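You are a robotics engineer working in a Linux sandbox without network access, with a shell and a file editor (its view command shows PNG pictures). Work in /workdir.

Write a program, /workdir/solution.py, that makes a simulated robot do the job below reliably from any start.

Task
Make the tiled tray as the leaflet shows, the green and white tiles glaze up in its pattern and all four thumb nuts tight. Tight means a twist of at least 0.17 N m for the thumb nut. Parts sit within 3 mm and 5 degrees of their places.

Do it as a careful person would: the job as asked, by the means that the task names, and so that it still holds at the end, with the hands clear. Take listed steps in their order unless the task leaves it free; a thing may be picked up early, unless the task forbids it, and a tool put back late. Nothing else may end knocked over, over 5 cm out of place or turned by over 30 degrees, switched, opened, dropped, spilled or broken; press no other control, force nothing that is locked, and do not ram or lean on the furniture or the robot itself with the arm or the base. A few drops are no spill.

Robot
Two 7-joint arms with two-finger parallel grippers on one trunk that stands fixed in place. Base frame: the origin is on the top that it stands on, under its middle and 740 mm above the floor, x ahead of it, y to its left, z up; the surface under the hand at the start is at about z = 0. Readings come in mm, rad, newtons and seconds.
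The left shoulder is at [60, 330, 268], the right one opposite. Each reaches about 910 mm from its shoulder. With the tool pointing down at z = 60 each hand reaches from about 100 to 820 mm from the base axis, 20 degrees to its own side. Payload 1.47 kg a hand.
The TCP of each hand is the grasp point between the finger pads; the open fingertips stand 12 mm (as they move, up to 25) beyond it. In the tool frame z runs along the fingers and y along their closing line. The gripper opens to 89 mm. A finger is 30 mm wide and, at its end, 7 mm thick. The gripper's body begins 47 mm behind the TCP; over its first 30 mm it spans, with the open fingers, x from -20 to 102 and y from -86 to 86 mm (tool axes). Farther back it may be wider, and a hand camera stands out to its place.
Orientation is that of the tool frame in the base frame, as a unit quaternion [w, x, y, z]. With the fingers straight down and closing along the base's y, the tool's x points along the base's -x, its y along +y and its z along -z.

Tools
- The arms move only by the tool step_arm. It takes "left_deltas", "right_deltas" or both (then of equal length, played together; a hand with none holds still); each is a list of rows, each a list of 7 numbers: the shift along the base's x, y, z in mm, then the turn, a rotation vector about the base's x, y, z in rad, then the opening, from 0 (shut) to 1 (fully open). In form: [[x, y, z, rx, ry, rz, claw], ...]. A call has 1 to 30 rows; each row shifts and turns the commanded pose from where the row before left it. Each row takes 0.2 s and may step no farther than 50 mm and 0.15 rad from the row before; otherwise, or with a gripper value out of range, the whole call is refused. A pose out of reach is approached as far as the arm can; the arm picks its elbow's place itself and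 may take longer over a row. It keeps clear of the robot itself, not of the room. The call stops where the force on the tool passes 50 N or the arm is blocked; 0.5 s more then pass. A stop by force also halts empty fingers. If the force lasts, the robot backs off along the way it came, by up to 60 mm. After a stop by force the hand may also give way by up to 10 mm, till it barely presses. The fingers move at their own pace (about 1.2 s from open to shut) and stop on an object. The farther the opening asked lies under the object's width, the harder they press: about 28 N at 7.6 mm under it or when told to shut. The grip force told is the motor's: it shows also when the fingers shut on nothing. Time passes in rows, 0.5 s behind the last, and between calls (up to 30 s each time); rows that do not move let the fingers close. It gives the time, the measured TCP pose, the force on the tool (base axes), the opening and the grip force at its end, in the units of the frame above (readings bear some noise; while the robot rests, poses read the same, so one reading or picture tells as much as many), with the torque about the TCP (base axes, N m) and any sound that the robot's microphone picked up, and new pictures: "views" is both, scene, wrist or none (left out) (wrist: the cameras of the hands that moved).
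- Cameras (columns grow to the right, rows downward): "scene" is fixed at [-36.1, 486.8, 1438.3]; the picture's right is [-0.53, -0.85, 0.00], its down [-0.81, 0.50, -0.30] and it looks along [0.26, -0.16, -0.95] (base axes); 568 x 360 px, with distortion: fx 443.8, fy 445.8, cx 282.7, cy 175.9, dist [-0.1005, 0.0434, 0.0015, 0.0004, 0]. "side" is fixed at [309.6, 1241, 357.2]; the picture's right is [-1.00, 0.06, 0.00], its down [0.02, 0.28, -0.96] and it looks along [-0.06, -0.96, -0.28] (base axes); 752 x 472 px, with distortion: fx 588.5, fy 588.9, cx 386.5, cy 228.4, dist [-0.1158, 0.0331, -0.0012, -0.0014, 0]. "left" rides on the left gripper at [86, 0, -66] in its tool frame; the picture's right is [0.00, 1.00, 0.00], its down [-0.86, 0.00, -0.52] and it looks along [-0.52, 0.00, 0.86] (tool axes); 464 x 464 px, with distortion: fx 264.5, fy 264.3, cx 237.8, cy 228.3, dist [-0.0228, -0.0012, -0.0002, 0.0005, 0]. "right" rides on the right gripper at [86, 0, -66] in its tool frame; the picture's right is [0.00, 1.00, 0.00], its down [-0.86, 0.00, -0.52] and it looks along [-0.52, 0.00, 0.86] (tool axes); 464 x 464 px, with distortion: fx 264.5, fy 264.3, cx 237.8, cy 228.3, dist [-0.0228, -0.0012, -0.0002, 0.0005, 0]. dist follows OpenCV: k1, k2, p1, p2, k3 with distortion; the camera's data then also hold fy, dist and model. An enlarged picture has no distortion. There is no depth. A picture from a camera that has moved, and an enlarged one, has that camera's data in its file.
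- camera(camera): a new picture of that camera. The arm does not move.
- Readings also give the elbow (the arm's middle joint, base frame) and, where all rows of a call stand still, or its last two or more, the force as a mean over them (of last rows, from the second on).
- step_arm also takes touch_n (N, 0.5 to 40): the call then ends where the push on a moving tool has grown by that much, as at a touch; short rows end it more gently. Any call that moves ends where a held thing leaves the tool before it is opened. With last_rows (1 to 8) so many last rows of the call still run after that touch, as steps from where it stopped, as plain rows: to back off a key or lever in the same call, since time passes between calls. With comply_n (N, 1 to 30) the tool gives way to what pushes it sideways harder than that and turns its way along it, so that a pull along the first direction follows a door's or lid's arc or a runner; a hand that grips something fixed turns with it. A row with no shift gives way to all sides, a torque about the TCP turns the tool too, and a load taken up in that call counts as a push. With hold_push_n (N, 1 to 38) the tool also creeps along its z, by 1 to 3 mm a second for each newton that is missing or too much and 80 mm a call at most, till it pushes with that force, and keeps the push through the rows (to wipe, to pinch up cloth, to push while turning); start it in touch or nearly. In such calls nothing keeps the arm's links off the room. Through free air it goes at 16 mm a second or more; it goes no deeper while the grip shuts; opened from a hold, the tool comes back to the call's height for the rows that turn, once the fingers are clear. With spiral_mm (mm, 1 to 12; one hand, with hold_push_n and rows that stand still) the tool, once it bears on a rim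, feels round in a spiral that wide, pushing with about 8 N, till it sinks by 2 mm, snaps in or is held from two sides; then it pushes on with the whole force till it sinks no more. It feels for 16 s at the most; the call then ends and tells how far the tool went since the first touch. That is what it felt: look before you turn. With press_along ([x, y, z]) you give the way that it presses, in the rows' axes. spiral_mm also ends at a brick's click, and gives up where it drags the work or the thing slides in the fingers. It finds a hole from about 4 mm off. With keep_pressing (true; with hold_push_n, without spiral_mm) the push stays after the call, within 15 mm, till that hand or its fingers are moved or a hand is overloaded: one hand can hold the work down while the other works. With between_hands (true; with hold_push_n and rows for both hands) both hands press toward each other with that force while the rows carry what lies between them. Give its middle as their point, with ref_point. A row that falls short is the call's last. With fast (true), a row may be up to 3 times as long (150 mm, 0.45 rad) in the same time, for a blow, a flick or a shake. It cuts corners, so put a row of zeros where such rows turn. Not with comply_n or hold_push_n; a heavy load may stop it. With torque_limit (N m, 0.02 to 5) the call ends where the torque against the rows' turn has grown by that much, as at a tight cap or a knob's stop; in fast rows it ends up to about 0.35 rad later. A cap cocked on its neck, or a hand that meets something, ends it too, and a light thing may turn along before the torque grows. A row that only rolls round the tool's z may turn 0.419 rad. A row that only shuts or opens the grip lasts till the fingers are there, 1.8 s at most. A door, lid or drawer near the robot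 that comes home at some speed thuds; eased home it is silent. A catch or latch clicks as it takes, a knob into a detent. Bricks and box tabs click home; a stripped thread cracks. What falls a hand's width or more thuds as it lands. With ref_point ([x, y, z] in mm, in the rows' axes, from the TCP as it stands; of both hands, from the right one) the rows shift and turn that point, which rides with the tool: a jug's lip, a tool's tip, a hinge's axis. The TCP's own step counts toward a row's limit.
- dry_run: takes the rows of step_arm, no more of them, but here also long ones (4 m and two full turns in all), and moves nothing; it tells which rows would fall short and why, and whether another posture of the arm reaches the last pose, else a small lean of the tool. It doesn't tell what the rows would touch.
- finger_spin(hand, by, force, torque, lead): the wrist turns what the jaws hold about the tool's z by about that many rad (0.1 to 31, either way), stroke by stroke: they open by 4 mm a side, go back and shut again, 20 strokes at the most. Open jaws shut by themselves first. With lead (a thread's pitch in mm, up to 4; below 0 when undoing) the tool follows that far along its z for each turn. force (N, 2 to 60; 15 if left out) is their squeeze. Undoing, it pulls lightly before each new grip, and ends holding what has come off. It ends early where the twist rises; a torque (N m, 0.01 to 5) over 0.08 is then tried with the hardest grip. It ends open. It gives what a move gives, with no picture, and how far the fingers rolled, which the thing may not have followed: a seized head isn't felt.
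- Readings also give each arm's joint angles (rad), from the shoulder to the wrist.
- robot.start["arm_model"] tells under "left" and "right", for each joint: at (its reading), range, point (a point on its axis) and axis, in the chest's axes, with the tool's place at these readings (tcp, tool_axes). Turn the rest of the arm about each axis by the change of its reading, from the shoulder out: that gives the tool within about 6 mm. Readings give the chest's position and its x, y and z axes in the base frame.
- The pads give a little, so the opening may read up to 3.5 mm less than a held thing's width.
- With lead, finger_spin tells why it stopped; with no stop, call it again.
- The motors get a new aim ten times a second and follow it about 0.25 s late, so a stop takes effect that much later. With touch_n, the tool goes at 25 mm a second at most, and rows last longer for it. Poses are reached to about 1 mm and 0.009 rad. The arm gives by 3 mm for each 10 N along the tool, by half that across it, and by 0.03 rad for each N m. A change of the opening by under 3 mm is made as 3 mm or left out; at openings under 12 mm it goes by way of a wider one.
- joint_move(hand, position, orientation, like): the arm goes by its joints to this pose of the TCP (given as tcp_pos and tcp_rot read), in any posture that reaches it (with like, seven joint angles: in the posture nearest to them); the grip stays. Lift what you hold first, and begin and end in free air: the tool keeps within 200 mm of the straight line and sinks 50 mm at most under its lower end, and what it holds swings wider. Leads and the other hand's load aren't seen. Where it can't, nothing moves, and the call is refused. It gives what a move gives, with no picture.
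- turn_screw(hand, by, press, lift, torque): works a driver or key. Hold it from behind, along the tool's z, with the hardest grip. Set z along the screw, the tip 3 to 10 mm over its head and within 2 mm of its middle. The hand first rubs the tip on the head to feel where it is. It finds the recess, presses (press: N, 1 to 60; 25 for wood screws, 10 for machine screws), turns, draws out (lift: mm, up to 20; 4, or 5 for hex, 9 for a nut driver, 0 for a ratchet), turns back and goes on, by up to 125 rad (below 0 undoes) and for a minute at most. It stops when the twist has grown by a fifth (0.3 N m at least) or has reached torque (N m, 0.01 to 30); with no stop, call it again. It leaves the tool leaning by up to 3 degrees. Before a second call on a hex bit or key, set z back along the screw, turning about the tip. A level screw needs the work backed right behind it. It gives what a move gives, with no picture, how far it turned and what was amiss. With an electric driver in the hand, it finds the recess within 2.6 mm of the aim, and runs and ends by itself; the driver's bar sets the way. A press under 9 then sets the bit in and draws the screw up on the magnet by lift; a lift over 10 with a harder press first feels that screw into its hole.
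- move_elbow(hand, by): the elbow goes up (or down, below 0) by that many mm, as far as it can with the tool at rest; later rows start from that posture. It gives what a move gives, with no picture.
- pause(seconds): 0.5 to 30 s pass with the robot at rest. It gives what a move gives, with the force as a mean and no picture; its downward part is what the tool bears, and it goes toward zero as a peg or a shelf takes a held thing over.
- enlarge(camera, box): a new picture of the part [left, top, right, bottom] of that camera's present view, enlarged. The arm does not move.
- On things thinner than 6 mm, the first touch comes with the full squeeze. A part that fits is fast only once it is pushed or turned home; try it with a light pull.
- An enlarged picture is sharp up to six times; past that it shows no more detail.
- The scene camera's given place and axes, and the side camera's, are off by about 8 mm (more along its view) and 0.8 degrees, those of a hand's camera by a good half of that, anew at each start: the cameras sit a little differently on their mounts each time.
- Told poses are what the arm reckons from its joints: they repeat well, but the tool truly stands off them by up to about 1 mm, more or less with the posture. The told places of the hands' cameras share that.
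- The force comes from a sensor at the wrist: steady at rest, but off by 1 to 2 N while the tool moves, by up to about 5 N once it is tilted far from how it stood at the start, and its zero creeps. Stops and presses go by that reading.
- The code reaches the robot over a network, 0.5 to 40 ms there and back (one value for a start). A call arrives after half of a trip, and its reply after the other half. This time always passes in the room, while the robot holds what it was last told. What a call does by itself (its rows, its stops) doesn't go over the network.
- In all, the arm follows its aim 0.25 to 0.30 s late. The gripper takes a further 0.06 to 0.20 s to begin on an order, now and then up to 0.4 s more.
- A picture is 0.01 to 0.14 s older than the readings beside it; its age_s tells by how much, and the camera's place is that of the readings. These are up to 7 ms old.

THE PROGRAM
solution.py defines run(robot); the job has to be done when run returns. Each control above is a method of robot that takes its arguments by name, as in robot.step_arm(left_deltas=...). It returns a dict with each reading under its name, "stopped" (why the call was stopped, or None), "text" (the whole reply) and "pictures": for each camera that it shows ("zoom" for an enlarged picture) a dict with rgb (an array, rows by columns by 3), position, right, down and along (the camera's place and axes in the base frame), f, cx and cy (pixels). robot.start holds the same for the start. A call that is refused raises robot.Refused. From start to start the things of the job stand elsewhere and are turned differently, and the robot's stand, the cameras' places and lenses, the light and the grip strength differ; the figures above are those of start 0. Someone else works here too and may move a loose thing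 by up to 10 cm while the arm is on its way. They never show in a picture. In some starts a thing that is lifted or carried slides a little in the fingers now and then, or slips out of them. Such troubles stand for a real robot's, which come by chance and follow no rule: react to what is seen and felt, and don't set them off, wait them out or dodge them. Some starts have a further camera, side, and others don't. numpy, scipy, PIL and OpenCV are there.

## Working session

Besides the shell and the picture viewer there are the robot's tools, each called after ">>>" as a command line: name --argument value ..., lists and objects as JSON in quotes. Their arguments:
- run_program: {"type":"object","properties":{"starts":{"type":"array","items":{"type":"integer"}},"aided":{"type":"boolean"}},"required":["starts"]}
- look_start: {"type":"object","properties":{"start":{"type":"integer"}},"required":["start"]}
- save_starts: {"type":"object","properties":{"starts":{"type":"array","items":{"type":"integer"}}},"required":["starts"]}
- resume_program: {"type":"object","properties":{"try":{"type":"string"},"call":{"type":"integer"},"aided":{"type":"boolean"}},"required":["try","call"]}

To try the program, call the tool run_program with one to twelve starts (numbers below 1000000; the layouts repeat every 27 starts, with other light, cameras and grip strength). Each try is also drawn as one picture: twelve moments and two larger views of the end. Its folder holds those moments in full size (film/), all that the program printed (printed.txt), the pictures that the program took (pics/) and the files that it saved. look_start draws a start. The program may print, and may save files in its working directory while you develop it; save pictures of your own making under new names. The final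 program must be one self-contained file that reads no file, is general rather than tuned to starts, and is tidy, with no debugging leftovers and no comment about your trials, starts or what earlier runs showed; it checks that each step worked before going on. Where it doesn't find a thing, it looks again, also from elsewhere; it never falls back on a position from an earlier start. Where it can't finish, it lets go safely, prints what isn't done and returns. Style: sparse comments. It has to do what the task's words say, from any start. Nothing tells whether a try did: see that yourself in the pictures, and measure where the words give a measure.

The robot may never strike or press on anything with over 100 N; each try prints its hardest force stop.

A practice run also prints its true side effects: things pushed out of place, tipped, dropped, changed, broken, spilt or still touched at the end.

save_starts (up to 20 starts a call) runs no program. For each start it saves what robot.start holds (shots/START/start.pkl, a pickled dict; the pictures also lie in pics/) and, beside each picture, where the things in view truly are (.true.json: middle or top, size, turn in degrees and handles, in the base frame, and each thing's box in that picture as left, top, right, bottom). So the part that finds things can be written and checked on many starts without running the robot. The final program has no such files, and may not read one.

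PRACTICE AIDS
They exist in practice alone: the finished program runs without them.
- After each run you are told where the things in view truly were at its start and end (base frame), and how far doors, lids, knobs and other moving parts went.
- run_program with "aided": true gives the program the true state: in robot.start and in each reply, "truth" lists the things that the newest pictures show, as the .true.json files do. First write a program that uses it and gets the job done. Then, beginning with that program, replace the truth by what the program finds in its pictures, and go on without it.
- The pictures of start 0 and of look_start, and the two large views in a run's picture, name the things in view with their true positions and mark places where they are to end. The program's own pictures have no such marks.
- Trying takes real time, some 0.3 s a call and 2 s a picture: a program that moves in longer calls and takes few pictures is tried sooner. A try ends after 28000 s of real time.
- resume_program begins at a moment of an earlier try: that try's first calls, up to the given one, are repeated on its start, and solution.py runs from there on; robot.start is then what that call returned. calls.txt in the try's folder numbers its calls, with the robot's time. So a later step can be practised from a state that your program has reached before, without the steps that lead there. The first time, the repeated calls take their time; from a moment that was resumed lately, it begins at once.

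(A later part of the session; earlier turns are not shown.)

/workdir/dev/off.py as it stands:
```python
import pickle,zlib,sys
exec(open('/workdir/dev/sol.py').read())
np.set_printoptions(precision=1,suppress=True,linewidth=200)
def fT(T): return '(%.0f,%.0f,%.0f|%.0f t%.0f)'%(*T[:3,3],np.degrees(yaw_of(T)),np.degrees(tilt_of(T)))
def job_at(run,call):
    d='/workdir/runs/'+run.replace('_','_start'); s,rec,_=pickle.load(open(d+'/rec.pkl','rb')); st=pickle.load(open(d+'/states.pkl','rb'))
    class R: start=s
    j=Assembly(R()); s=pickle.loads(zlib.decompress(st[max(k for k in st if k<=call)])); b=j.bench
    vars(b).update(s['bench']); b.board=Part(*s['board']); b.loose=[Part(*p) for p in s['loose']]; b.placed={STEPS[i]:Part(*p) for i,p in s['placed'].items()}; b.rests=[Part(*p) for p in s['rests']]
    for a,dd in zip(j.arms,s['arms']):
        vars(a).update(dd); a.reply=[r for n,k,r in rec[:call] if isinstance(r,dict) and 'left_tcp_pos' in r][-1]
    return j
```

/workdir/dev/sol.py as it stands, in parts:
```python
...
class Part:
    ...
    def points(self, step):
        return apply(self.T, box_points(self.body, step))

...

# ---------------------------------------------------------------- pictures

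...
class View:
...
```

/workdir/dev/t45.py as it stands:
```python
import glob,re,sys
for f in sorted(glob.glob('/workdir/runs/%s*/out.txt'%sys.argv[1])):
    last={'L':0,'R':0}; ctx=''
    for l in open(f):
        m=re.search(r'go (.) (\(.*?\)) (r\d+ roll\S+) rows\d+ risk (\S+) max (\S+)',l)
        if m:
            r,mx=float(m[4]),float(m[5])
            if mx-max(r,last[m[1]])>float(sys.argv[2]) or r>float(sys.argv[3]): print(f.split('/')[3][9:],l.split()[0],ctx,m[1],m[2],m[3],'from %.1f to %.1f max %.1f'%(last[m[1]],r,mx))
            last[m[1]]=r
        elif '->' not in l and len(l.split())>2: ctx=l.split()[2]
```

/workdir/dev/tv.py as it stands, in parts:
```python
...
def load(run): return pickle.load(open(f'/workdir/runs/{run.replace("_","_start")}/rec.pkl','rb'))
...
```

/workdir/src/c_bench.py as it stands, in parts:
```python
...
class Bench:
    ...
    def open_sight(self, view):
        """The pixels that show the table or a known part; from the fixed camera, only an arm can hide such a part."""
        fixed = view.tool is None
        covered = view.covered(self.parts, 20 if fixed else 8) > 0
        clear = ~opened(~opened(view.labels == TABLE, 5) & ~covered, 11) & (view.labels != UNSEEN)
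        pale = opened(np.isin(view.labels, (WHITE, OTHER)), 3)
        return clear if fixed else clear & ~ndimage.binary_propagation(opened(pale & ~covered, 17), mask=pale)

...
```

>>> run_program --starts '[190,195,197,200,203,204,206,207,209,210,213,214]'

```text
start 190: the program ran to its end; ended at 1714 s after 778 calls; force stops 0; side effects: none; picture: runs/038_start190/film.png
truly, at the start (base frame, mm): tray board middle [400.0, 311.0, 19.0], turned -78.0 degrees; long rail middle [108.0, -84.0, 10.0], turned -98.0 degrees; short rail middle [182.0, 258.0, 10.0], turned 80.0 degrees; long rail middle [292.0, -39.0, 10.0], turned -72.0 degrees; short rail middle [649.0, -39.0, 10.0], turned -55.0 degrees; white tile middle [411.0, 639.0, 17.0], turned 6.0 degrees; white tile middle [171.0, 697.0, 17.0], turned 18.0 degrees; green tile middle [222.0, 541.0, 17.0], turned 18.0 degrees; green tile middle [197.0, 619.0, 17.0], turned 18.0 degrees; green tile middle [419.0, 558.0, 17.0], turned 6.0 degrees; green tile middle [403.0, 721.0, 17.0], turned 6.0 degrees; thumb nut middle [127.0, 188.0, 8.0], turned -170.0 degrees; thumb nut middle [493.0, 47.0, 8.0], turned 147.0 degrees; thumb nut middle [450.0, 63.0, 8.0], turned -84.0 degrees; thumb nut middle [305.0, 128.0, 8.0], turned -109.0 degrees; tile rest middle [197.0, 619.0, 6.0], turned -72.0 degrees
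truly, at the end (base frame, mm): tray board middle [338.0, 166.0, 19.0], turned -100.0 degrees; long rail middle [424.0, 152.0, 20.0], turned -99.0 degrees; short rail middle [321.0, 56.0, 20.0], turned 170.0 degrees; long rail middle [253.0, 180.0, 20.0], turned -100.0 degrees; short rail middle [357.0, 276.0, 20.0], turned -10.0 degrees; white tile middle [318.0, 195.0, 15.0], turned -10.0 degrees; white tile middle [360.0, 137.0, 15.0], turned -10.0 degrees; green tile middle [351.0, 86.0, 15.0], turned -10.0 degrees; green tile middle [280.0, 124.0, 15.0], turned -100.0 degrees; green tile middle [398.0, 208.0, 15.0], turned -100.0 degrees; green tile middle [326.0, 246.0, 15.0], turned -9.0 degrees; thumb nut middle [235.0, 71.0, 38.0], turned -93.0 degrees; thumb nut middle [272.0, 290.0, 38.0], turned 169.0 degrees; thumb nut middle [442.0, 261.0, 38.0], turned 113.0 degrees; thumb nut middle [405.0, 43.0, 38.0], turned -35.0 degrees; leaflet middle [644.0, 322.0, 133.0], turned -91.0 degrees
sim 1714 real 2191 cpu 142 placed 14 tight 4 96:part slipped out of fingers | 153:long rail slipped out of fingers | 408:short rail is no longer where it was | 443:part slipped out of fingers

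start 195: the program ran to its end; ended at 1470 s after 671 calls; force stops 0; side effects: none; picture: runs/038_start195/film.png
truly, at the start (base frame, mm): tray board middle [317.0, 9.0, 19.0], turned 179.0 degrees; long rail middle [224.0, -337.0, 10.0], turned -91.0 degrees; short rail middle [47.0, -173.0, 10.0], turned 154.0 degrees; long rail middle [296.0, -314.0, 10.0], turned -83.0 degrees; short rail middle [543.0, -378.0, 10.0], turned 132.0 degrees; white tile middle [402.0, 290.0, 17.0], turned -4.0 degrees; white tile middle [252.0, 360.0, 17.0], turned -26.0 degrees; green tile middle [179.0, 213.0, 17.0], turned -26.0 degrees; green tile middle [216.0, 286.0, 17.0], turned -26.0 degrees; green tile middle [396.0, 208.0, 17.0], turned -4.0 degrees; green tile middle [408.0, 371.0, 17.0], turned -4.0 degrees; thumb nut middle [286.0, -153.0, 8.0], turned 83.0 degrees; thumb nut middle [459.0, -191.0, 8.0], turned 171.0 degrees; thumb nut middle [431.0, -293.0, 8.0], turned -87.0 degrees; thumb nut middle [473.0, -80.0, 8.0], turned -72.0 degrees; tile rest middle [402.0, 290.0, 6.0], turned -94.0 degrees
truly, at the end (base frame, mm): tray board middle [285.0, 12.0, 19.0], turned 157.0 degrees; long rail middle [318.0, 91.0, 20.0], turned 157.0 degrees; short rail middle [182.0, 56.0, 20.0], turned -113.0 degrees; long rail middle [251.0, -68.0, 20.0], turned 157.0 degrees; short rail middle [388.0, -32.0, 20.0], turned 67.0 degrees; white tile middle [251.0, -2.0, 15.0], turned -113.0 degrees; white tile middle [319.0, 25.0, 15.0], turned 67.0 degrees; green tile middle [313.0, -56.0, 15.0], turned -23.0 degrees; green tile middle [366.0, 4.0, 15.0], turned -113.0 degrees; green tile middle [259.0, 79.0, 15.0], turned -23.0 degrees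; green tile middle [205.0, 17.0, 15.0], turned -113.0 degrees; thumb nut middle [149.0, -24.0, 38.0], turned 107.0 degrees; thumb nut middle [217.0, 134.0, 38.0], turned -51.0 degrees; thumb nut middle [353.0, -111.0, 38.0], turned -1.0 degrees; thumb nut middle [421.0, 47.0, 38.0], turned 71.0 degrees; cactus middle [645.0, -550.0, 81.0], turned 40.0 degrees
sim 1470 real 1966 cpu 61 placed 14 tight 4

start 197: the program ran to its end; ended at 1617 s after 709 calls; force stops 0; side effects: none; picture: runs/038_start197/film.png
truly, at the start (base frame, mm): tray board middle [408.0, 207.0, 19.0], turned -52.0 degrees; long rail middle [8.0, 164.0, 10.0], turned 50.0 degrees; short rail middle [114.0, 136.0, 10.0], turned 61.0 degrees; long rail middle [140.0, 38.0, 10.0], turned -136.0 degrees; short rail middle [261.0, -92.0, 10.0], turned -135.0 degrees; white tile middle [634.0, 340.0, 17.0], turned -25.0 degrees; white tile middle [589.0, 520.0, 17.0], turned -56.0 degrees; green tile middle [453.0, 428.0, 17.0], turned -56.0 degrees; green tile middle [521.0, 474.0, 17.0], turned -56.0 degrees; green tile middle [599.0, 266.0, 17.0], turned -25.0 degrees; green tile middle [669.0, 414.0, 17.0], turned -25.0 degrees; thumb nut middle [394.0, 14.0, 8.0], turned -180.0 degrees; thumb nut middle [214.0, -259.0, 8.0], turned -86.0 degrees; thumb nut middle [399.0, -45.0, 8.0], turned -148.0 degrees; thumb nut middle [324.0, 68.0, 8.0], turned -76.0 degrees; leaflet middle [623.0, -31.0, 133.0], turned -130.0 degrees
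truly, at the end (base frame, mm): tray board middle [409.0, 208.0, 19.0], turned -52.0 degrees; long rail middle [340.0, 154.0, 20.0], turned 128.0 degrees; short rail middle [477.0, 119.0, 20.0], turned -142.0 degrees; long rail middle [478.0, 260.0, 20.0], turned 128.0 degrees; short rail middle [340.0, 296.0, 20.0], turned -142.0 degrees; white tile middle [445.0, 204.0, 15.0], turned 38.0 degrees; white tile middle [374.0, 213.0, 15.0], turned -143.0 degrees; green tile middle [343.0, 252.0, 15.0], turned 38.0 degrees; green tile middle [476.0, 163.0, 15.0], turned 36.0 degrees; green tile middle [400.0, 135.0, 15.0], turned 128.0 degrees; green tile middle [418.0, 280.0, 15.0], turned -53.0 degrees; thumb nut middle [545.0, 172.0, 38.0], turned 140.0 degrees; thumb nut middle [409.0, 348.0, 38.0], turned 56.0 degrees; thumb nut middle [409.0, 67.0, 38.0], turned -96.0 degrees; thumb nut middle [273.0, 243.0, 38.0], turned -26.0 degrees; tile rest middle [634.0, 340.0, 6.0], turned -115.0 degrees
sim 1617 real 2109 cpu 72 placed 14 tight 4 323:part slipped out of fingers | 576:part slipped out of fingers

start 200: the program ran to its end; ended at 1739 s after 799 calls; force stops 0; side effects: none; picture: runs/038_start200/film.png
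truly, at the start (base frame, mm): tray board middle [325.0, -200.0, 19.0], turned -90.0 degrees; long rail middle [139.0, -299.0, 10.0], turned 93.0 degrees; short rail middle [207.0, -598.0, 10.0], turned 100.0 degrees; long rail middle [369.0, -497.0, 10.0], turned -82.0 degrees; short rail middle [505.0, -276.0, 10.0], turned -87.0 degrees; white tile middle [430.0, 122.0, 17.0], turned 5.0 degrees; white tile middle [233.0, 186.0, 17.0], turned -27.0 degrees; green tile middle [159.0, 39.0, 17.0], turned -27.0 degrees; green tile middle [196.0, 112.0, 17.0], turned -27.0 degrees; green tile middle [437.0, 41.0, 17.0], turned 5.0 degrees; green tile middle [423.0, 204.0, 17.0], turned 5.0 degrees; thumb nut middle [455.0, -220.0, 8.0], turned 86.0 degrees; thumb nut middle [453.0, -351.0, 8.0], turned 80.0 degrees; thumb nut middle [229.0, -365.0, 8.0], turned -78.0 degrees; thumb nut middle [654.0, -519.0, 8.0], turned -78.0 degrees; tile rest middle [430.0, 122.0, 6.0], turned -85.0 degrees
truly, at the end (base frame, mm): tray board middle [351.0, -201.0, 19.0], turned -69.0 degrees; long rail middle [271.0, -232.0, 20.0], turned 111.0 degrees; short rail middle [312.0, -97.0, 20.0], turned -159.0 degrees; long rail middle [432.0, -170.0, 20.0], turned -69.0 degrees; short rail middle [391.0, -305.0, 20.0], turned -159.0 degrees; white tile middle [384.0, -216.0, 15.0], turned 21.0 degrees; white tile middle [319.0, -185.0, 15.0], turned -159.0 degrees; green tile middle [321.0, -268.0, 15.0], turned -69.0 degrees; green tile middle [403.0, -263.0, 15.0], turned -159.0 degrees; green tile middle [381.0, -135.0, 15.0], turned -69.0 degrees; green tile middle [301.0, -138.0, 15.0], turned 21.0 degrees; thumb nut middle [471.0, -274.0, 38.0], turned -168.0 degrees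; thumb nut middle [392.0, -67.0, 38.0], turned -156.0 degrees; thumb nut middle [231.0, -128.0, 38.0], turned 55.0 degrees; thumb nut middle [311.0, -336.0, 38.0], turned 35.0 degrees; leaflet middle [675.0, -248.0, 133.0], turned -99.0 degrees
sim 1739 real 2345 cpu 96 placed 14 tight 4 62:fingers missed long rail | 106:part slipped out of fingers | 407:part slipped out of fingers | 427:part slipped out of fingers

start 203: the program ran to its end; ended at 1585 s after 746 calls; force stops 0; side effects: none; picture: runs/038_start203/film.png
truly, at the start (base frame, mm): tray board middle [378.0, 315.0, 19.0], turned -98.0 degrees; long rail middle [409.0, -172.0, 10.0], turned 169.0 degrees; short rail middle [176.0, -119.0, 10.0], turned -71.0 degrees; long rail middle [197.0, 168.0, 10.0], turned -99.0 degrees; short rail middle [355.0, -10.0, 10.0], turned -96.0 degrees; white tile middle [449.0, 625.0, 17.0], turned -10.0 degrees; white tile middle [171.0, 578.0, 17.0], turned -2.0 degrees; green tile middle [165.0, 414.0, 17.0], turned -2.0 degrees; green tile middle [168.0, 496.0, 17.0], turned -2.0 degrees; green tile middle [435.0, 544.0, 17.0], turned -10.0 degrees; green tile middle [463.0, 706.0, 17.0], turned -10.0 degrees; thumb nut middle [300.0, -62.0, 8.0], turned -54.0 degrees; thumb nut middle [425.0, 117.0, 8.0], turned 3.0 degrees; thumb nut middle [566.0, 166.0, 8.0], turned -29.0 degrees; thumb nut middle [429.0, -109.0, 8.0], turned 61.0 degrees; leaflet middle [643.0, 424.0, 133.0], turned -83.0 degrees
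truly, at the end (base frame, mm): tray board middle [379.0, 313.0, 19.0], turned -98.0 degrees; long rail middle [464.0, 302.0, 20.0], turned -98.0 degrees; short rail middle [363.0, 204.0, 20.0], turned -8.0 degrees; long rail middle [294.0, 326.0, 20.0], turned -98.0 degrees; short rail middle [395.0, 423.0, 20.0], turned -8.0 degrees; white tile middle [401.0, 285.0, 15.0], turned 172.0 degrees; white tile middle [357.0, 343.0, 15.0], turned -8.0 degrees; green tile middle [365.0, 393.0, 15.0], turned -8.0 degrees; green tile middle [395.0, 234.0, 15.0], turned -8.0 degrees; green tile middle [321.0, 270.0, 15.0], turned 82.0 degrees; green tile middle [437.0, 357.0, 15.0], turned 82.0 degrees; thumb nut middle [448.0, 191.0, 38.0], turned 10.0 degrees; thumb nut middle [309.0, 435.0, 38.0], turned 69.0 degrees; thumb nut middle [278.0, 216.0, 38.0], turned 35.0 degrees; thumb nut middle [480.0, 411.0, 38.0], turned 4.0 degrees; leaflet middle [643.0, 424.0, 133.0], turned -83.0 degrees
sim 1585 real 2096 cpu 56 placed 14 tight 4 109:part slipped out of fingers

start 204: the program ran to its end; ended at 1672 s after 751 calls; force stops 0; side effects: none; picture: runs/038_start204/film.png
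truly, at the start (base frame, mm): tray board middle [420.0, 119.0, 19.0], turned -139.0 degrees; long rail middle [105.0, 158.0, 10.0], turned 131.0 degrees; short rail middle [178.0, -16.0, 10.0], turned -135.0 degrees; long rail middle [351.0, -237.0, 10.0], turned 69.0 degrees; short rail middle [251.0, -84.0, 10.0], turned 22.0 degrees; white tile middle [666.0, 343.0, 17.0], turned -38.0 degrees; white tile middle [578.0, 521.0, 17.0], turned -68.0 degrees; green tile middle [426.0, 460.0, 17.0], turned -68.0 degrees; green tile middle [502.0, 490.0, 17.0], turned -68.0 degrees; green tile middle [615.0, 279.0, 17.0], turned -38.0 degrees; green tile middle [717.0, 407.0, 17.0], turned -38.0 degrees; thumb nut middle [229.0, 352.0, 8.0], turned 32.0 degrees; thumb nut middle [253.0, 219.0, 8.0], turned -1.0 degrees; thumb nut middle [95.0, 5.0, 8.0], turned -121.0 degrees; thumb nut middle [197.0, 291.0, 8.0], turned 84.0 degrees; tile rest middle [502.0, 490.0, 6.0], turned -158.0 degrees
truly, at the end (base frame, mm): tray board middle [390.0, 115.0, 19.0], turned -116.0 degrees; long rail middle [468.0, 77.0, 20.0], turned -116.0 degrees; short rail middle [439.0, 214.0, 20.0], turned 154.0 degrees; long rail middle [312.0, 152.0, 20.0], turned 64.0 degrees; short rail middle [340.0, 15.0, 20.0], turned -26.0 degrees; white tile middle [402.0, 81.0, 15.0], turned -25.0 degrees; white tile middle [380.0, 149.0, 15.0], turned 156.0 degrees; green tile middle [400.0, 195.0, 15.0], turned -24.0 degrees; green tile middle [323.0, 91.0, 15.0], turned -114.0 degrees; green tile middle [459.0, 139.0, 15.0], turned -116.0 degrees; green tile middle [381.0, 34.0, 15.0], turned -26.0 degrees; thumb nut middle [362.0, 252.0, 38.0], turned 67.0 degrees; thumb nut middle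 [418.0, -23.0, 38.0], turned 98.0 degrees; thumb nut middle [516.0, 176.0, 38.0], turned -15.0 degrees; thumb nut middle [264.0, 53.0, 38.0], turned -138.0 degrees; leaflet middle [679.0, 7.0, 133.0], turned -125.0 degrees
sim 1672 real 2338 cpu 88 placed 14 tight 4

start 206: the program ran to its end; ended at 1437 s after 678 calls; force stops 0; side effects: none; picture: runs/038_start206/film.png
truly, at the start (base frame, mm): tray board middle [315.0, 202.0, 19.0], turned -97.0 degrees; long rail middle [416.0, -262.0, 10.0], turned 8.0 degrees; short rail middle [495.0, 44.0, 10.0], turned 88.0 degrees; long rail middle [236.0, -74.0, 10.0], turned -103.0 degrees; short rail middle [102.0, -18.0, 10.0], turned 89.0 degrees; white tile middle [426.0, 468.0, 17.0], turned -19.0 degrees; white tile middle [214.0, 553.0, 17.0], turned 15.0 degrees; green tile middle [257.0, 394.0, 17.0], turned 15.0 degrees; green tile middle [235.0, 473.0, 17.0], turned 15.0 degrees; green tile middle [400.0, 391.0, 17.0], turned -19.0 degrees; green tile middle [453.0, 546.0, 17.0], turned -19.0 degrees; thumb nut middle [457.0, 252.0, 8.0], turned 149.0 degrees; thumb nut middle [351.0, 7.0, 8.0], turned 19.0 degrees; thumb nut middle [447.0, -168.0, 8.0], turned -153.0 degrees; thumb nut middle [317.0, -41.0, 8.0], turned -115.0 degrees; tile rest middle [426.0, 468.0, 6.0], turned -109.0 degrees
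truly, at the end (base frame, mm): tray board middle [289.0, 175.0, 19.0], turned -119.0 degrees; long rail middle [214.0, 218.0, 20.0], turned 61.0 degrees; short rail middle [343.0, 273.0, 20.0], turned 151.0 degrees; long rail middle [365.0, 134.0, 20.0], turned -119.0 degrees; short rail middle [235.0, 79.0, 20.0], turned -29.0 degrees; white tile middle [299.0, 141.0, 15.0], turned -29.0 degrees; white tile middle [280.0, 210.0, 15.0], turned 151.0 degrees; green tile middle [304.0, 253.0, 15.0], turned -29.0 degrees; green tile middle [276.0, 96.0, 15.0], turned -30.0 degrees; green tile middle [358.0, 196.0, 15.0], turned 62.0 degrees; green tile middle [220.0, 155.0, 15.0], turned -119.0 degrees; thumb nut middle [418.0, 230.0, 38.0], turned -48.0 degrees; thumb nut middle [268.0, 314.0, 38.0], turned 168.0 degrees; thumb nut middle [160.0, 121.0, 38.0], turned -17.0 degrees; thumb nut middle [310.0, 36.0, 38.0], turned -119.0 degrees; tile rest middle [235.0, 474.0, 6.0], turned -75.0 degrees
sim 1437 real 1934 cpu 57 placed 14 tight 4 65:fingers missed long rail

start 207: the program ran to its end; ended at 1525 s after 690 calls; force stops 0; side effects: none; picture: runs/038_start207/film.png
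truly, at the start (base frame, mm): tray board middle [261.0, 202.0, 19.0], turned 92.0 degrees; long rail middle [238.0, -103.0, 10.0], turned -96.0 degrees; short rail middle [503.0, -222.0, 10.0], turned -60.0 degrees; long rail middle [316.0, -139.0, 10.0], turned -96.0 degrees; short rail middle [448.0, 162.0, 10.0], turned 86.0 degrees; white tile middle [381.0, 480.0, 17.0], turned -7.0 degrees; white tile middle [250.0, 551.0, 17.0], turned -12.0 degrees; green tile middle [216.0, 391.0, 17.0], turned -12.0 degrees; green tile middle [233.0, 471.0, 17.0], turned -12.0 degrees; green tile middle [371.0, 399.0, 17.0], turned -7.0 degrees; green tile middle [392.0, 561.0, 17.0], turned -7.0 degrees; thumb nut middle [370.0, -34.0, 8.0], turned -4.0 degrees; thumb nut middle [504.0, 122.0, 8.0], turned -13.0 degrees; thumb nut middle [136.0, -157.0, 8.0], turned 111.0 degrees; thumb nut middle [396.0, -90.0, 8.0], turned 178.0 degrees; tile rest middle [381.0, 480.0, 6.0], turned -97.0 degrees
truly, at the end (base frame, mm): tray board middle [235.0, 25.0, 19.0], turned 92.0 degrees; long rail middle [322.0, 27.0, 20.0], turned -88.0 degrees; short rail middle [232.0, 135.0, 20.0], turned -178.0 degrees; long rail middle [150.0, 21.0, 20.0], turned -88.0 degrees; short rail middle [239.0, -87.0, 20.0], turned 2.0 degrees; white tile middle [261.0, 0.0, 15.0], turned 2.0 degrees; white tile middle [209.0, 49.0, 15.0], turned -178.0 degrees; green tile middle [263.0, -51.0, 15.0], turned 2.0 degrees; green tile middle [208.0, 100.0, 15.0], turned 2.0 degrees; green tile middle [285.0, 77.0, 15.0], turned 92.0 degrees; green tile middle [185.0, -28.0, 15.0], turned -88.0 degrees; thumb nut middle [325.0, -83.0, 38.0], turned 2.0 degrees; thumb nut middle [153.0, -89.0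, 38.0], turned 7.0 degrees; thumb nut middle [317.0, 139.0, 38.0], turned 82.0 degrees; thumb nut middle [145.0, 132.0, 38.0], turned -156.0 degrees; cactus middle [645.0, -350.0, 81.0], turned 40.0 degrees
sim 1525 real 2024 cpu 96 placed 14 tight 4

start 209: the program ran to its end; ended at 1418 s after 627 calls; force stops 0; side effects: none; picture: runs/038_start209/film.png
truly, at the start (base frame, mm): tray board middle [349.0, 174.0, 19.0], turned -93.0 degrees; long rail middle [115.0, -101.0, 10.0], turned 91.0 degrees; short rail middle [317.0, -136.0, 10.0], turned -86.0 degrees; long rail middle [211.0, -119.0, 10.0], turned -111.0 degrees; short rail middle [398.0, -96.0, 10.0], turned -110.0 degrees; white tile middle [381.0, 458.0, 17.0], turned -32.0 degrees; white tile middle [181.0, 534.0, 17.0], turned 10.0 degrees; green tile middle [211.0, 372.0, 17.0], turned 10.0 degrees; green tile middle [196.0, 453.0, 17.0], turned 10.0 degrees; green tile middle [338.0, 388.0, 17.0], turned -32.0 degrees; green tile middle [425.0, 528.0, 17.0], turned -32.0 degrees; thumb nut middle [168.0, 164.0, 8.0], turned -50.0 degrees; thumb nut middle [578.0, -117.0, 8.0], turned -95.0 degrees; thumb nut middle [580.0, -40.0, 8.0], turned 74.0 degrees; thumb nut middle [467.0, -13.0, 8.0], turned -100.0 degrees; tile rest middle [381.0, 458.0, 6.0], turned -122.0 degrees
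truly, at the end (base frame, mm): tray board middle [291.0, 142.0, 19.0], turned -116.0 degrees; long rail middle [369.0, 105.0, 20.0], turned 64.0 degrees; short rail middle [243.0, 42.0, 20.0], turned -26.0 degrees; long rail middle [213.0, 180.0, 20.0], turned -116.0 degrees; short rail middle [339.0, 243.0, 20.0], turned -26.0 degrees; white tile middle [280.0, 176.0, 15.0], turned 155.0 degrees; white tile middle [303.0, 109.0, 15.0], turned -25.0 degrees; green tile middle [302.0, 222.0, 15.0], turned -25.0 degrees; green tile middle [282.0, 62.0, 15.0], turned -25.0 degrees; green tile middle [224.0, 119.0, 15.0], turned 65.0 degrees; green tile middle [360.0, 166.0, 15.0], turned -115.0 degrees; thumb nut middle [417.0, 205.0, 38.0], turned 150.0 degrees; thumb nut middle [262.0, 280.0, 38.0], turned -85.0 degrees; thumb nut middle [165.0, 80.0, 38.0], turned -109.0 degrees; thumb nut middle [320.0, 5.0, 38.0], turned -4.0 degrees; leaflet middle [623.0, 242.0, 133.0], turned -92.0 degrees
sim 1418 real 1884 cpu 84 placed 14 tight 4 465:part slipped out of fingers

start 210: the program ran to its end; ended at 1702 s after 724 calls; force stops 0; side effects: none; picture: runs/038_start210/film.png
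truly, at the start (base frame, mm): tray board middle [453.0, 157.0, 19.0], turned -139.0 degrees; long rail middle [183.0, -151.0, 10.0], turned 35.0 degrees; short rail middle [178.0, -48.0, 10.0], turned -140.0 degrees; long rail middle [82.0, -53.0, 10.0], turned -136.0 degrees; short rail middle [134.0, 172.0, 10.0], turned 48.0 degrees; white tile middle [620.0, 398.0, 17.0], turned -61.0 degrees; white tile middle [519.0, 549.0, 17.0], turned -50.0 degrees; green tile middle [393.0, 443.0, 17.0], turned -50.0 degrees; green tile middle [456.0, 496.0, 17.0], turned -50.0 degrees; green tile middle [549.0, 358.0, 17.0], turned -61.0 degrees; green tile middle [692.0, 438.0, 17.0], turned -61.0 degrees; thumb nut middle [277.0, -20.0, 8.0], turned 66.0 degrees; thumb nut middle [180.0, 105.0, 8.0], turned -82.0 degrees; thumb nut middle [58.0, -171.0, 8.0], turned 140.0 degrees; thumb nut middle [317.0, 4.0, 8.0], turned 52.0 degrees; leaflet middle [648.0, -14.0, 133.0], turned -146.0 degrees
truly, at the end (base frame, mm): tray board middle [390.0, 185.0, 19.0], turned -117.0 degrees; long rail middle [312.0, 224.0, 20.0], turned 63.0 degrees; short rail middle [338.0, 86.0, 20.0], turned -27.0 degrees; long rail middle [466.0, 145.0, 20.0], turned -117.0 degrees; short rail middle [440.0, 283.0, 20.0], turned -27.0 degrees; white tile middle [379.0, 219.0, 15.0], turned -28.0 degrees; white tile middle [401.0, 151.0, 15.0], turned -27.0 degrees; green tile middle [378.0, 105.0, 15.0], turned -28.0 degrees; green tile middle [321.0, 162.0, 15.0], turned -117.0 degrees; green tile middle [459.0, 205.0, 15.0], turned -118.0 degrees; green tile middle [402.0, 264.0, 15.0], turned -28.0 degrees; thumb nut middle [262.0, 125.0, 38.0], turned -32.0 degrees; thumb nut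 middle [364.0, 323.0, 38.0], turned -148.0 degrees; thumb nut middle [517.0, 244.0, 38.0], turned 121.0 degrees; thumb nut middle [415.0, 47.0, 38.0], turned 156.0 degrees; leaflet middle [648.0, -14.0, 133.0], turned -146.0 degrees
sim 1702 real 2305 cpu 147 placed 14 tight 4 361:left hand did not get to its aim | 372:left hand did not get to its aim | 386:neither hand can take short rail

start 213: the program ran to its end; ended at 1889 s after 902 calls; force stops 0; side effects: none; picture: runs/038_start213/film.png
truly, at the start (base frame, mm): tray board middle [300.0, 207.0, 19.0], turned -88.0 degrees; long rail middle [186.0, -177.0, 10.0], turned 125.0 degrees; short rail middle [438.0, 137.0, 10.0], turned 82.0 degrees; long rail middle [328.0, -101.0, 10.0], turned -93.0 degrees; short rail middle [581.0, -103.0, 10.0], turned -98.0 degrees; white tile middle [391.0, 524.0, 17.0], turned 29.0 degrees; white tile middle [183.0, 564.0, 17.0], turned 10.0 degrees; green tile middle [211.0, 402.0, 17.0], turned 10.0 degrees; green tile middle [197.0, 483.0, 17.0], turned 10.0 degrees; green tile middle [430.0, 452.0, 17.0], turned 29.0 degrees; green tile middle [352.0, 596.0, 17.0], turned 29.0 degrees; thumb nut middle [274.0, 5.0, 8.0], turned 127.0 degrees; thumb nut middle [117.0, 102.0, 8.0], turned -48.0 degrees; thumb nut middle [500.0, -225.0, 8.0], turned -71.0 degrees; thumb nut middle [217.0, 39.0, 8.0], turned 92.0 degrees; leaflet middle [601.0, 233.0, 133.0], turned -90.0 degrees
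truly, at the end (base frame, mm): tray board middle [333.0, 24.0, 19.0], turned -65.0 degrees; long rail middle [255.0, -13.0, 20.0], turned 115.0 degrees; short rail middle [380.0, -78.0, 20.0], turned 25.0 degrees; long rail middle [411.0, 61.0, 20.0], turned -65.0 degrees; short rail middle [286.0, 124.0, 20.0], turned -155.0 degrees; white tile middle [367.0, 11.0, 15.0], turned 26.0 degrees; white tile middle [299.0, 37.0, 15.0], turned 25.0 degrees; green tile middle [388.0, -33.0, 15.0], turned -155.0 degrees; green tile middle [307.0, -44.0, 15.0], turned -66.0 degrees; green tile middle [279.0, 82.0, 15.0], turned 26.0 degrees; green tile middle [358.0, 92.0, 15.0], turned 115.0 degrees; thumb nut middle [458.0, -41.0, 38.0], turned -171.0 degrees; thumb nut middle [365.0, 161.0, 38.0], turned -61.0 degrees; thumb nut middle [302.0, -113.0, 38.0], turned -59.0 degrees; thumb nut middle [209.0, 89.0, 38.0], turned 166.0 degrees; leaflet middle [601.0, 233.0, 133.0], turned -90.0 degrees
sim 1889 real 2367 cpu 137 placed 14 tight 4 92:fingers missed long rail | 219:part slipped out of fingers | 245:part slipped out of fingers | 394:part slipped out of fingers | 568:part slipped out of fingers

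start 214: the program ran to its end; ended at 1996 s after 808 calls; force stops 0; side effects: none; picture: runs/038_start214/film.png
truly, at the start (base frame, mm): tray board middle [297.0, 253.0, 19.0], turned 7.0 degrees; long rail middle [157.0, 34.0, 10.0], turned -44.0 degrees; short rail middle [491.0, -5.0, 10.0], turned 170.0 degrees; long rail middle [287.0, 0.0, 10.0], turned -90.0 degrees; short rail middle [451.0, -192.0, 10.0], turned -179.0 degrees; white tile middle [375.0, 616.0, 17.0], turned -36.0 degrees; white tile middle [122.0, 636.0, 17.0], turned 28.0 degrees; green tile middle [199.0, 491.0, 17.0], turned 28.0 degrees; green tile middle [160.0, 563.0, 17.0], turned 28.0 degrees; green tile middle [326.0, 550.0, 17.0], turned -36.0 degrees; green tile middle [423.0, 682.0, 17.0], turned -36.0 degrees; thumb nut middle [381.0, -75.0, 8.0], turned -14.0 degrees; thumb nut middle [427.0, 114.0, 8.0], turned -95.0 degrees; thumb nut middle [513.0, -84.0, 8.0], turned -74.0 degrees; thumb nut middle [475.0, 191.0, 8.0], turned 64.0 degrees; cactus middle [645.0, -250.0, 81.0], turned 40.0 degrees
truly, at the end (base frame, mm): tray board middle [387.0, 245.0, 19.0], turned 51.0 degrees; long rail middle [455.0, 191.0, 20.0], turned -129.0 degrees; short rail middle [457.0, 332.0, 20.0], turned 141.0 degrees; long rail middle [320.0, 300.0, 20.0], turned -129.0 degrees; short rail middle [317.0, 158.0, 20.0], turned -39.0 degrees; white tile middle [384.0, 281.0, 15.0], turned -40.0 degrees; white tile middle [390.0, 209.0, 15.0], turned -39.0 degrees; green tile middle [416.0, 320.0, 15.0], turned -39.0 degrees; green tile middle [359.0, 171.0, 15.0], turned -39.0 degrees; green tile middle [459.0, 253.0, 15.0], turned 51.0 degrees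; green tile middle [315.0, 238.0, 15.0], turned 50.0 degrees; thumb nut middle [250.0, 213.0, 38.0], turned 150.0 degrees; thumb nut middle [390.0, 386.0, 38.0], turned 44.0 degrees; thumb nut middle [523.0, 277.0, 38.0], turned 14.0 degrees; thumb nut middle [384.0, 105.0, 38.0], turned -152.0 degrees; leaflet middle [680.0, 297.0, 133.0], turned -84.0 degrees
sim 1996 real 2692 cpu 277 placed 14 tight 4
```

```bash
cd /workdir; ls runs/038_start210/film | head -30 | tr '\n' ' '; ls runs/038_start210/pics | tail -5; W=200 dev/lg 038_210 350 420 "unwind\|track"; python3 dev/t45.py 038 0.7 2.5; cd dev; python3 t46.py 038 20
```

```text
00_0s.png 01_38s.png 02_86s.png 03_150s.png 04_234s.png 05_374s.png 06_574s.png 07_727s.png 08_899s.png 09_1117s.png 10_1393s.png 11_1702s.png 732_left.png
740_left.json
740_left.png
785_left.json
785_left.png
350 gauge_load L -> ['1.00/0.30/0.57'] grasp(13.7,-0.4,-36.1|-0.3 t0.8) 
353 go L (409.8,177.6,170.0|153.2) r382 roll-0.1 rows4 risk 0.05 max 0.05 q35 [0.4 0. ] elb 3
355 put_in S9
355 move_aside sr(134.7,173.2,0.0|47.9) [[L (-14.0,0.0,36.4|-0.0)]]
355 pick L sr(134.7,173.2,0.0|47.9) (-73.3,0.0,33.9|-0.0 t25.8) 3.14 36.00
355 go L (204.2,250.3,96.9|-132.1 t25.8) r165 roll1.3 rows13 risk 1.26 max 1.26 q35 [0.2 0.1] elb 12
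360 KEY left hand  row 1 (row 1: the arm would meet the robot's body; short by 5.0 mm and 0.0 rad)
361 KEY left hand  row 4 (row 4: the arm would meet the robot's body; short by 4.0 mm and 0.0 rad)
361 MISHAP the left hand did not get to its aim
361 free_hands
362 go L (411.1,188.2,170.0|-177.1) r379 roll0.4 rows9 risk 0.06 max 1.68 q35 [-0. 0.4] elb 19
364 go L (411.4,187.8,170.0|-177.3) r379 roll0.4 rows1 risk 0.06 max 0.06 q35 [0.1 0. ] elb 7
366 put_in S9
366 move_aside sr(135.1,172.7,0.0|-132.1) [[L (-14.0,0.0,36.4|-0.0)]]
366 pick L sr(135.1,172.7,0.0|-132.1) (73.3,0.0,33.9|-0.0 t25.8) 3.14 36.00
366 go L (204.8,249.7,96.9|47.9 t25.8) r166 roll-1.8 rows22 risk 1.63 max 1.63 q35 [0.1 0. ] elb 7
371 KEY left hand  row 2 (row 2: the arm would meet the robot's body; short by 5.0 mm and 0.0 rad)
372 KEY left hand  row 1 (row 1: the arm would meet the robot's body; short by 3.0 mm and 0.0 rad)
372 MISHAP the left hand did not get to its aim
372 free_hands
373 go L (400.2,168.7,170.0|115.4) r377 roll-0.7 rows12 risk 0.06 max 2.99 q35 [-0. 0.4] elb 19
377 go L (400.1,168.6,170.0|115.4) r377 roll-0.7 rows1 risk 0.06 max 0.06 q35 [-0.1 -0. ] elb 5
379 put_in S9
379 move_aside sr(135.0,172.6,0.0|47.7) [[L (-14.0,0.0,36.4|-0.0)]]
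379 loosen sr(135.0,172.6,0.0|47.7)
379 drag sr(135.0,172.6,0.0|47.7) [(161.7,148.3,0.0|47.7)]
379 go R (135.0,172.6,82.7|-42.3) r508 roll1.0 rows16 risk 7.64 max 7.64 q35 [0.1 0. ] elb 1
379 go L (266.3,188.9,580.0|145.6) r250 roll0.0 rows10 risk 0.15 max 0.24 q35 [-0.1 -0. ] elb 5
383 touch (135.0,172.6,42.0|-42.3) 4 -> -0.18 F[ 0.6 -0.3 0.4] dev[ 0.6 0.2 -2.2] open56.4
386 MISHAP neither hand can take the short rail
386 free_hands
386 go R (382.6,205.2,170.0|-65.0) r625 roll1.0 rows6 risk 0.08 max 1.94 q35 [ 0.6 -0.3] elb 52
386 go L (499.5,466.0,330.0|-162.8) r460 roll0.0 rows12 risk 0.09 max 0.19 q35 [0.1 0. ] elb 16
391 examine sr(161.7,148.3,0.0|47.7)
391 go L (249.7,101.5,152.5|152.0) r297 roll0.4 rows13 risk 0.14 max 0.14 q35 [-0.3 -0. ] elb 5
391 go R (499.5,-194.0,330.0|-88.3) r460 roll1.3 rows12 risk 0.05 max 0.06 q35 [ 0.4 -0.2] elb 39
394 go L (249.7,101.5,152.5|152.0) r297 roll0.4 rows1 risk 0.14 max 0.14 q35 [0.3 0.2] elb 39
396 go L (249.8,101.7,152.5|152.1) r297 roll0.4 rows1 risk 0.14 max 0.14 q35 [0.3 0.2] elb 40
398 rummage [view] short rail -> [0.6962693 sr(175.7,123.3,36.0|46.4)] 
398 RECOG 0.97 sr(159.9,150.2,0.1|47.0 t1.8) None 
398 examine -> True clutter 0
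398 go L (410.4,185.4,170.0|174.6) r379 roll0.3 rows5 risk 0.06 max 0.09 q35 [0.3 0.2] elb 38
400 put_in S9
400 move_aside sr(159.7,150.4,0.0|47.0) [[L (-14.0,0.0,36.4|-0.0)]]
400 pick R sr(159.7,150.4,0.0|47.0) (-73.3,0.0,33.9|-0.0 t25.8) 3.14 36.00
400 go R (230.5,226.4,96.9|-133.0 t25.8) r582 roll-0.5 rows22 risk 0.15 max 0.15 q35 [0.1 0. ] elb 2
400 go L (499.5,466.0,330.0|-162.8) r460 roll0.0 rows8 risk 0.09 max 0.09 q35 [0.1 0. ] elb 5
407 touch (208.8,204.7,33.9|-132.9 t25.8) 0 -> 0.13 F[ 0.1 -0.9 -0.7] dev[-0.3 0.4 0.1] open35.9
409 set_aside R [[L (-14.0,0.0,36.4|-0.0)]] []
410 gauge_load R -> ['1.00/0.37/3.82'] grasp(50.2,-0.1,-59.9|-0.1 t25.8) 
410 go R (222.2,-8.5,95.7|137.2 t25.8) r360 roll-1.9 rows12 risk 1.25 max 1.25 q35 [ 0.4 -0.1] elb 49
413 touch (222.2,-8.5,32.1|137.2 t25.8) 6 -> 1.80 F[ 0.9 0.1 -0.5] dev[0.3 0.5 6.4] open17.9
416 pick L sr(169.9,40.1,0.0|137.5) (-14.0,0.0,36.4|-0.0) 0 36.00
416 go L (180.3,30.7,106.4|137.5) r323 roll0.4 rows15 risk 0.27 max 0.27 q35 [-0.3 -0. ] elb 6
416 go R (499.5,-194.0,330.0|122.7) r460 roll-1.3 rows15 risk 0.06 max 2.27 q35 [0.3 0.8] elb 13
190 153 forget R (349.7,182.2,170.0|-120.9) r588 roll-0.0 from 0.4 to 0.1 max 1.8
195 410 pick R (25.9,-162.5,103.4|153.9 t14.3) r171 roll-2.2 from 0.0 to 3.4 max 3.4
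195 419 set_aside R (345.7,-312.9,97.1|123.6 t15.0) r286 roll-1.0 from 3.4 to 0.1 max 4.3
197 82 pick L (-16.2,136.1,101.4|50.2) r208 roll-0.3 from 0.1 to 2.3 max 10.2
197 90 pick L (397.9,131.7,95.5|128.0) r392 roll-0.4 from 2.3 to 0.0 max 7.2
197 541 inspect R (499.7,-194.2,330.0|-88.3) r460 roll1.3 from 0.1 to 0.1 max 1.1
200 507 pick R (505.1,-261.4,106.4|-87.0) r450 roll1.5 from 0.0 to 3.2 max 3.2
204 685 set_aside L (269.6,-92.5,98.2|125.8 t24.4) r472 roll0.2 from 0.4 to 0.0 max 1.2
206 378 pick R (101.2,-78.9,106.4|-90.9) r255 roll0.1 from 0.0 to 3.5 max 3.5
207 165 pick L (268.5,546.3,107.1|-11.8) r300 roll2.1 from 0.0 to 2.0 max 2.8
207 173 pick L (209.9,27.7,85.1|-177.9) r338 roll1.1 from 2.0 to 0.0 max 2.7
207 347 pick L (233.0,470.2,107.1|168.2) r223 roll-0.9 from 0.0 to 4.1 max 4.1
207 447 pick R (449.3,177.0,106.4|-93.7) r639 roll0.6 from 0.0 to 4.4 max 4.4
207 631 set_aside R (430.0,-100.3,98.9|-44.3 t24.2) r436 roll1.8 from 1.4 to 0.1 max 2.1
210 333 pick L (160.2,-29.8,106.4|40.7) r374 roll-1.1 from 0.1 to 0.6 max 1.9
210 342 pick L (381.1,101.4,97.3|152.9) r394 roll0.1 from 0.6 to 0.0 max 2.0
210 373 free_hands L (400.2,168.7,170.0|115.4) r377 roll-0.7 from 1.6 to 0.1 max 3.0
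210 379 drag R (135.0,172.6,82.7|-42.3) r508 roll1.0 from 0.0 to 7.6 max 7.6
210 416 pick R (499.5,-194.0,330.0|122.7) r460 roll-1.3 from 1.2 to 0.1 max 2.3
210 653 pick R (83.3,-128.7,94.4|-121.3 t25.8) r203 roll-0.4 from 0.1 to 3.0 max 3.0
210 668 pick L (170.0,-20.2,101.4|177.4) r367 roll1.2 from 0.1 to 0.5 max 2.3
210 668 pick R (499.5,-194.0,330.0|122.7) r460 roll-1.3 from 0.5 to 0.1 max 2.5
210 677 pick L (489.9,231.7,98.0|-116.9) r441 roll1.3 from 0.5 to 0.0 max 2.1
213 453 pick L (467.4,470.4,104.4|-151.3 t25.8) r431 roll0.2 from 0.0 to 0.6 max 2.8
213 462 set_aside L (391.9,-50.4,89.4|179.0 t25.8) r505 roll0.8 from 0.6 to 0.0 max 2.9
214 99 set_aside R (213.1,85.6,98.7|-119.5 t14.1) r443 roll-0.2 from 0.1 to 0.1 max 1.2
214 128 pick L (139.4,645.4,107.1|-151.7) r325 roll-0.8 from 0.0 to 3.0 max 3.0
214 150 pick L (359.4,628.5,107.1|143.7) r423 roll-1.4 from 0.0 to 3.4 max 3.6
214 180 pick L (366.0,726.7,104.4|-36.4 t25.8) r501 roll1.6 from 0.0 to 0.3 max 2.8
214 190 set_aside L (225.5,104.6,89.3|-126.2 t26.0) r280 roll1.9 from 0.3 to 0.1 max 4.0
214 237 pick L (361.1,524.9,107.1|144.0) r359 roll-1.2 from 0.0 to 3.4 max 3.4
214 297 haul L (336.9,241.4,82.4|141.6) r291 roll-0.4 from 0.0 to 0.0 max 1.9
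214 309 pick L (161.6,563.1,107.1|-151.7) r254 roll-0.7 from 0.1 to 3.0 max 3.0
214 468 pick R (537.7,-191.2,103.4|-179.3 t14.3) r498 roll-0.3 from 0.5 to 4.7 max 4.7
214 576 inspect L (374.2,237.8,170.0|151.1) r328 roll-0.2 from 0.4 to 0.0 max 2.0
214 658 pick L (464.8,230.5,98.0|148.8) r417 roll-0.3 from 0.1 to 3.1 max 3.2
214 729 set_aside R (471.1,40.2,98.0|-172.9 t24.8) r553 roll-0.6 from 1.6 to 0.4 max 2.5
214 795 drag L (416.8,320.9,80.1|-129.3) r357 roll0.9 from 0.1 to 0.1 max 1.9
038_start197 8 0 
038_start204 15 0 
038_start206 17 1 324l h16 w127(479,357,84)
038_start207 18 0 
038_start209 20 7 527l h10 w91(580,-40,101) 529l h10 w82(580,-40,86) 530l h10 w72(580,-39,80) 531l h11 w68(580,-40,59) 532l h11 w59(580,-40,46) 533l h17 w58(580,-39,31) 534l h16 w63(580,-39,72)
038_start213 24 7 512r h10 w122(584,-91,106) 514r h11 w115(583,-90,91) 515r h11 w106(583,-90,70) 516r h10 w102(583,-90,58) 517r h10 w97(583,-90,54) 518r h14 w97(583,-90,36) 519r h10 w101(584,-90,97)
```

```bash
cd /workdir/dev; cat > t53.py <<'EOF'
from off import *
ims=[]
for a in sys.argv[1:]:
    run,c=a.split(':'); j=job_at(run,int(c)); b=j.bench
    h=((b.depth>0)*b.voxels[...,2]).max(-1); im=cv2.applyColorMap((h*0.8).astype(np.uint8),cv2.COLORMAP_JET); im[h==0]=230
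    im=cv2.resize(im[15:62,25:102],None,fx=8,fy=8,interpolation=0)
    for p in b.parts+b.rests:
        q=p.points(1000)[:,:2]; px=((q-[-400,-1100])/20-[15,25]+.5)[:,::-1]*8; cv2.polylines(im,[cv2.convexHull(px.astype(np.int32))],True,(255,0,255))
    cv2.putText(im,a,(5,15),0,.5,(255,255,255)); ims.append(im)
ims+=[ims[0]*0]*(len(ims)%2)
cv2.imwrite('a.png',np.vstack([np.hstack(ims[i:i+2]) for i in range(0,len(ims),2)]))
EOF
python3 t53.py 038_214:150 038_214:468 038_207:165 038_207:447 038_200:507 038_213:453
```

```text
(no output)
```

View /workdir/dev/a.png

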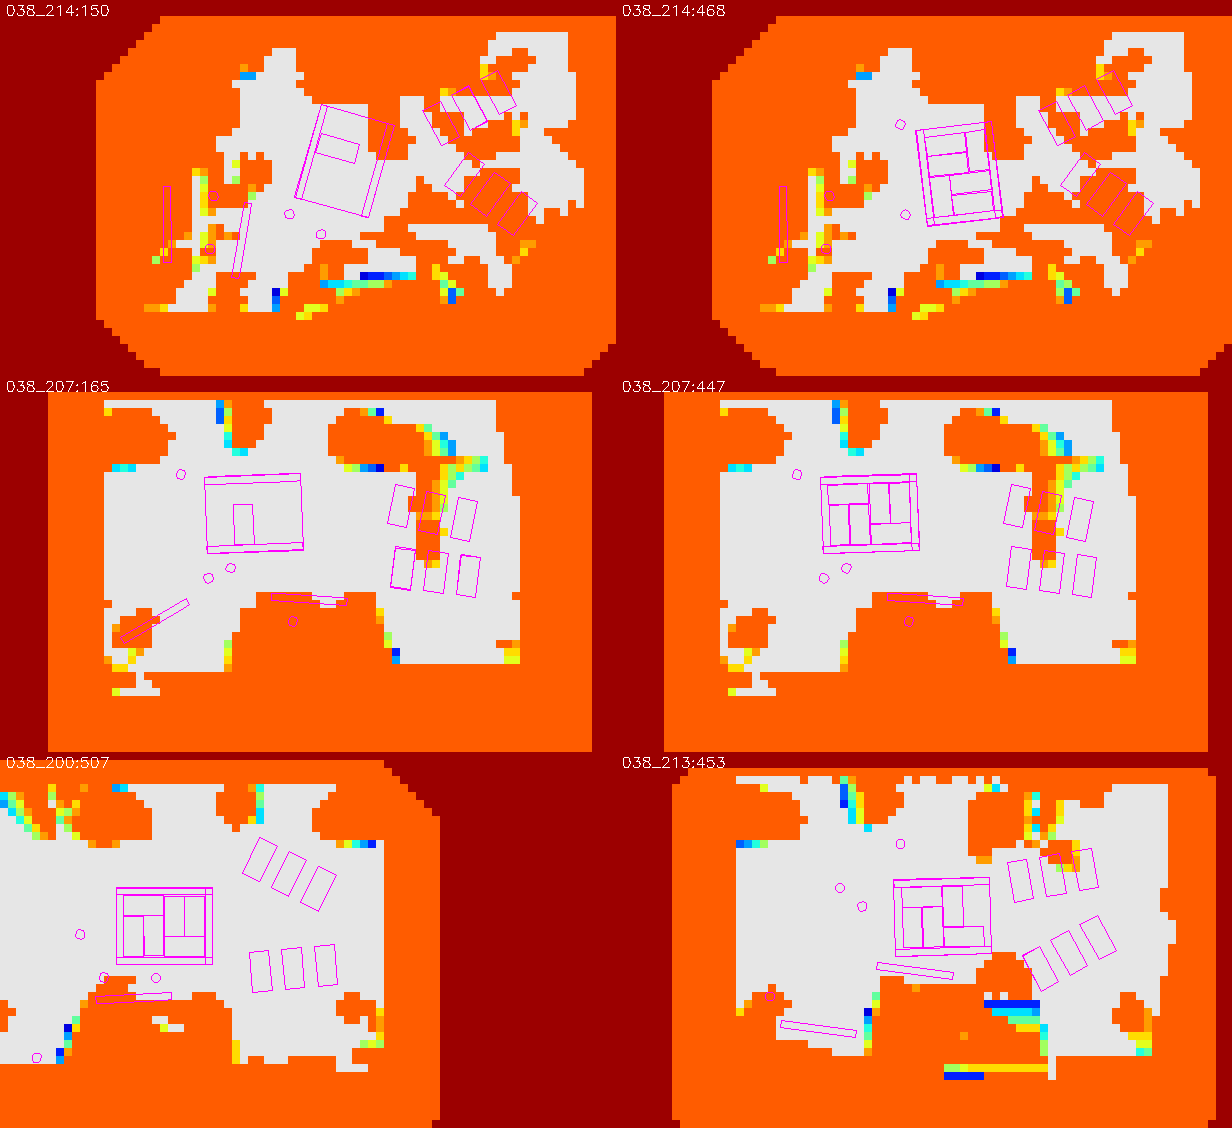

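```bash
cd /workdir/dev; cat > t54.py <<'EOF'
from off import *
rows=[]
pal=np.array([[60,60,60],[200,140,140],[220,200,120],[160,100,40],[255,220,0],[0,140,0],[255,255,255],[0,0,0]],np.uint8)
for run in sys.argv[1:]:
    s,rec,_=pickle.load(open('/workdir/runs/'+run.replace('_','_start')+'/rec.pkl','rb'))
    ps=[dict(r['pictures']['scene']) for n,k,r in rec if n=='camera' and k['camera']=='scene']; p=ps[-1]
    p['rgb']=cv2.imdecode(np.frombuffer(p['rgb'],np.uint8),1); v=View(p); j=job_at(run,80); print(run,len(ps),v.table*100,v.eye)
    rows.append(cv2.resize(np.hstack([p['rgb'],pal[v.labels],np.dstack([j.bench.open_sight(v)*255]*3).astype(np.uint8)]),None,fx=.8,fy=.8))
cv2.imwrite('a.png',np.vstack(rows)[...,::-1])
EOF
python3 t54.py 038_214 038_207 038_213
```

```text
038_214 4 [ 23.   3. 500.] [ 105.9  165.6 1175.2]
038_207 4 [ 22.7   5.8 477.4] [ -17.1  114.7 1078.4]
038_213 4 [ 23.9   4.9 493.5] [  46.2  248.4 1152. ]
```

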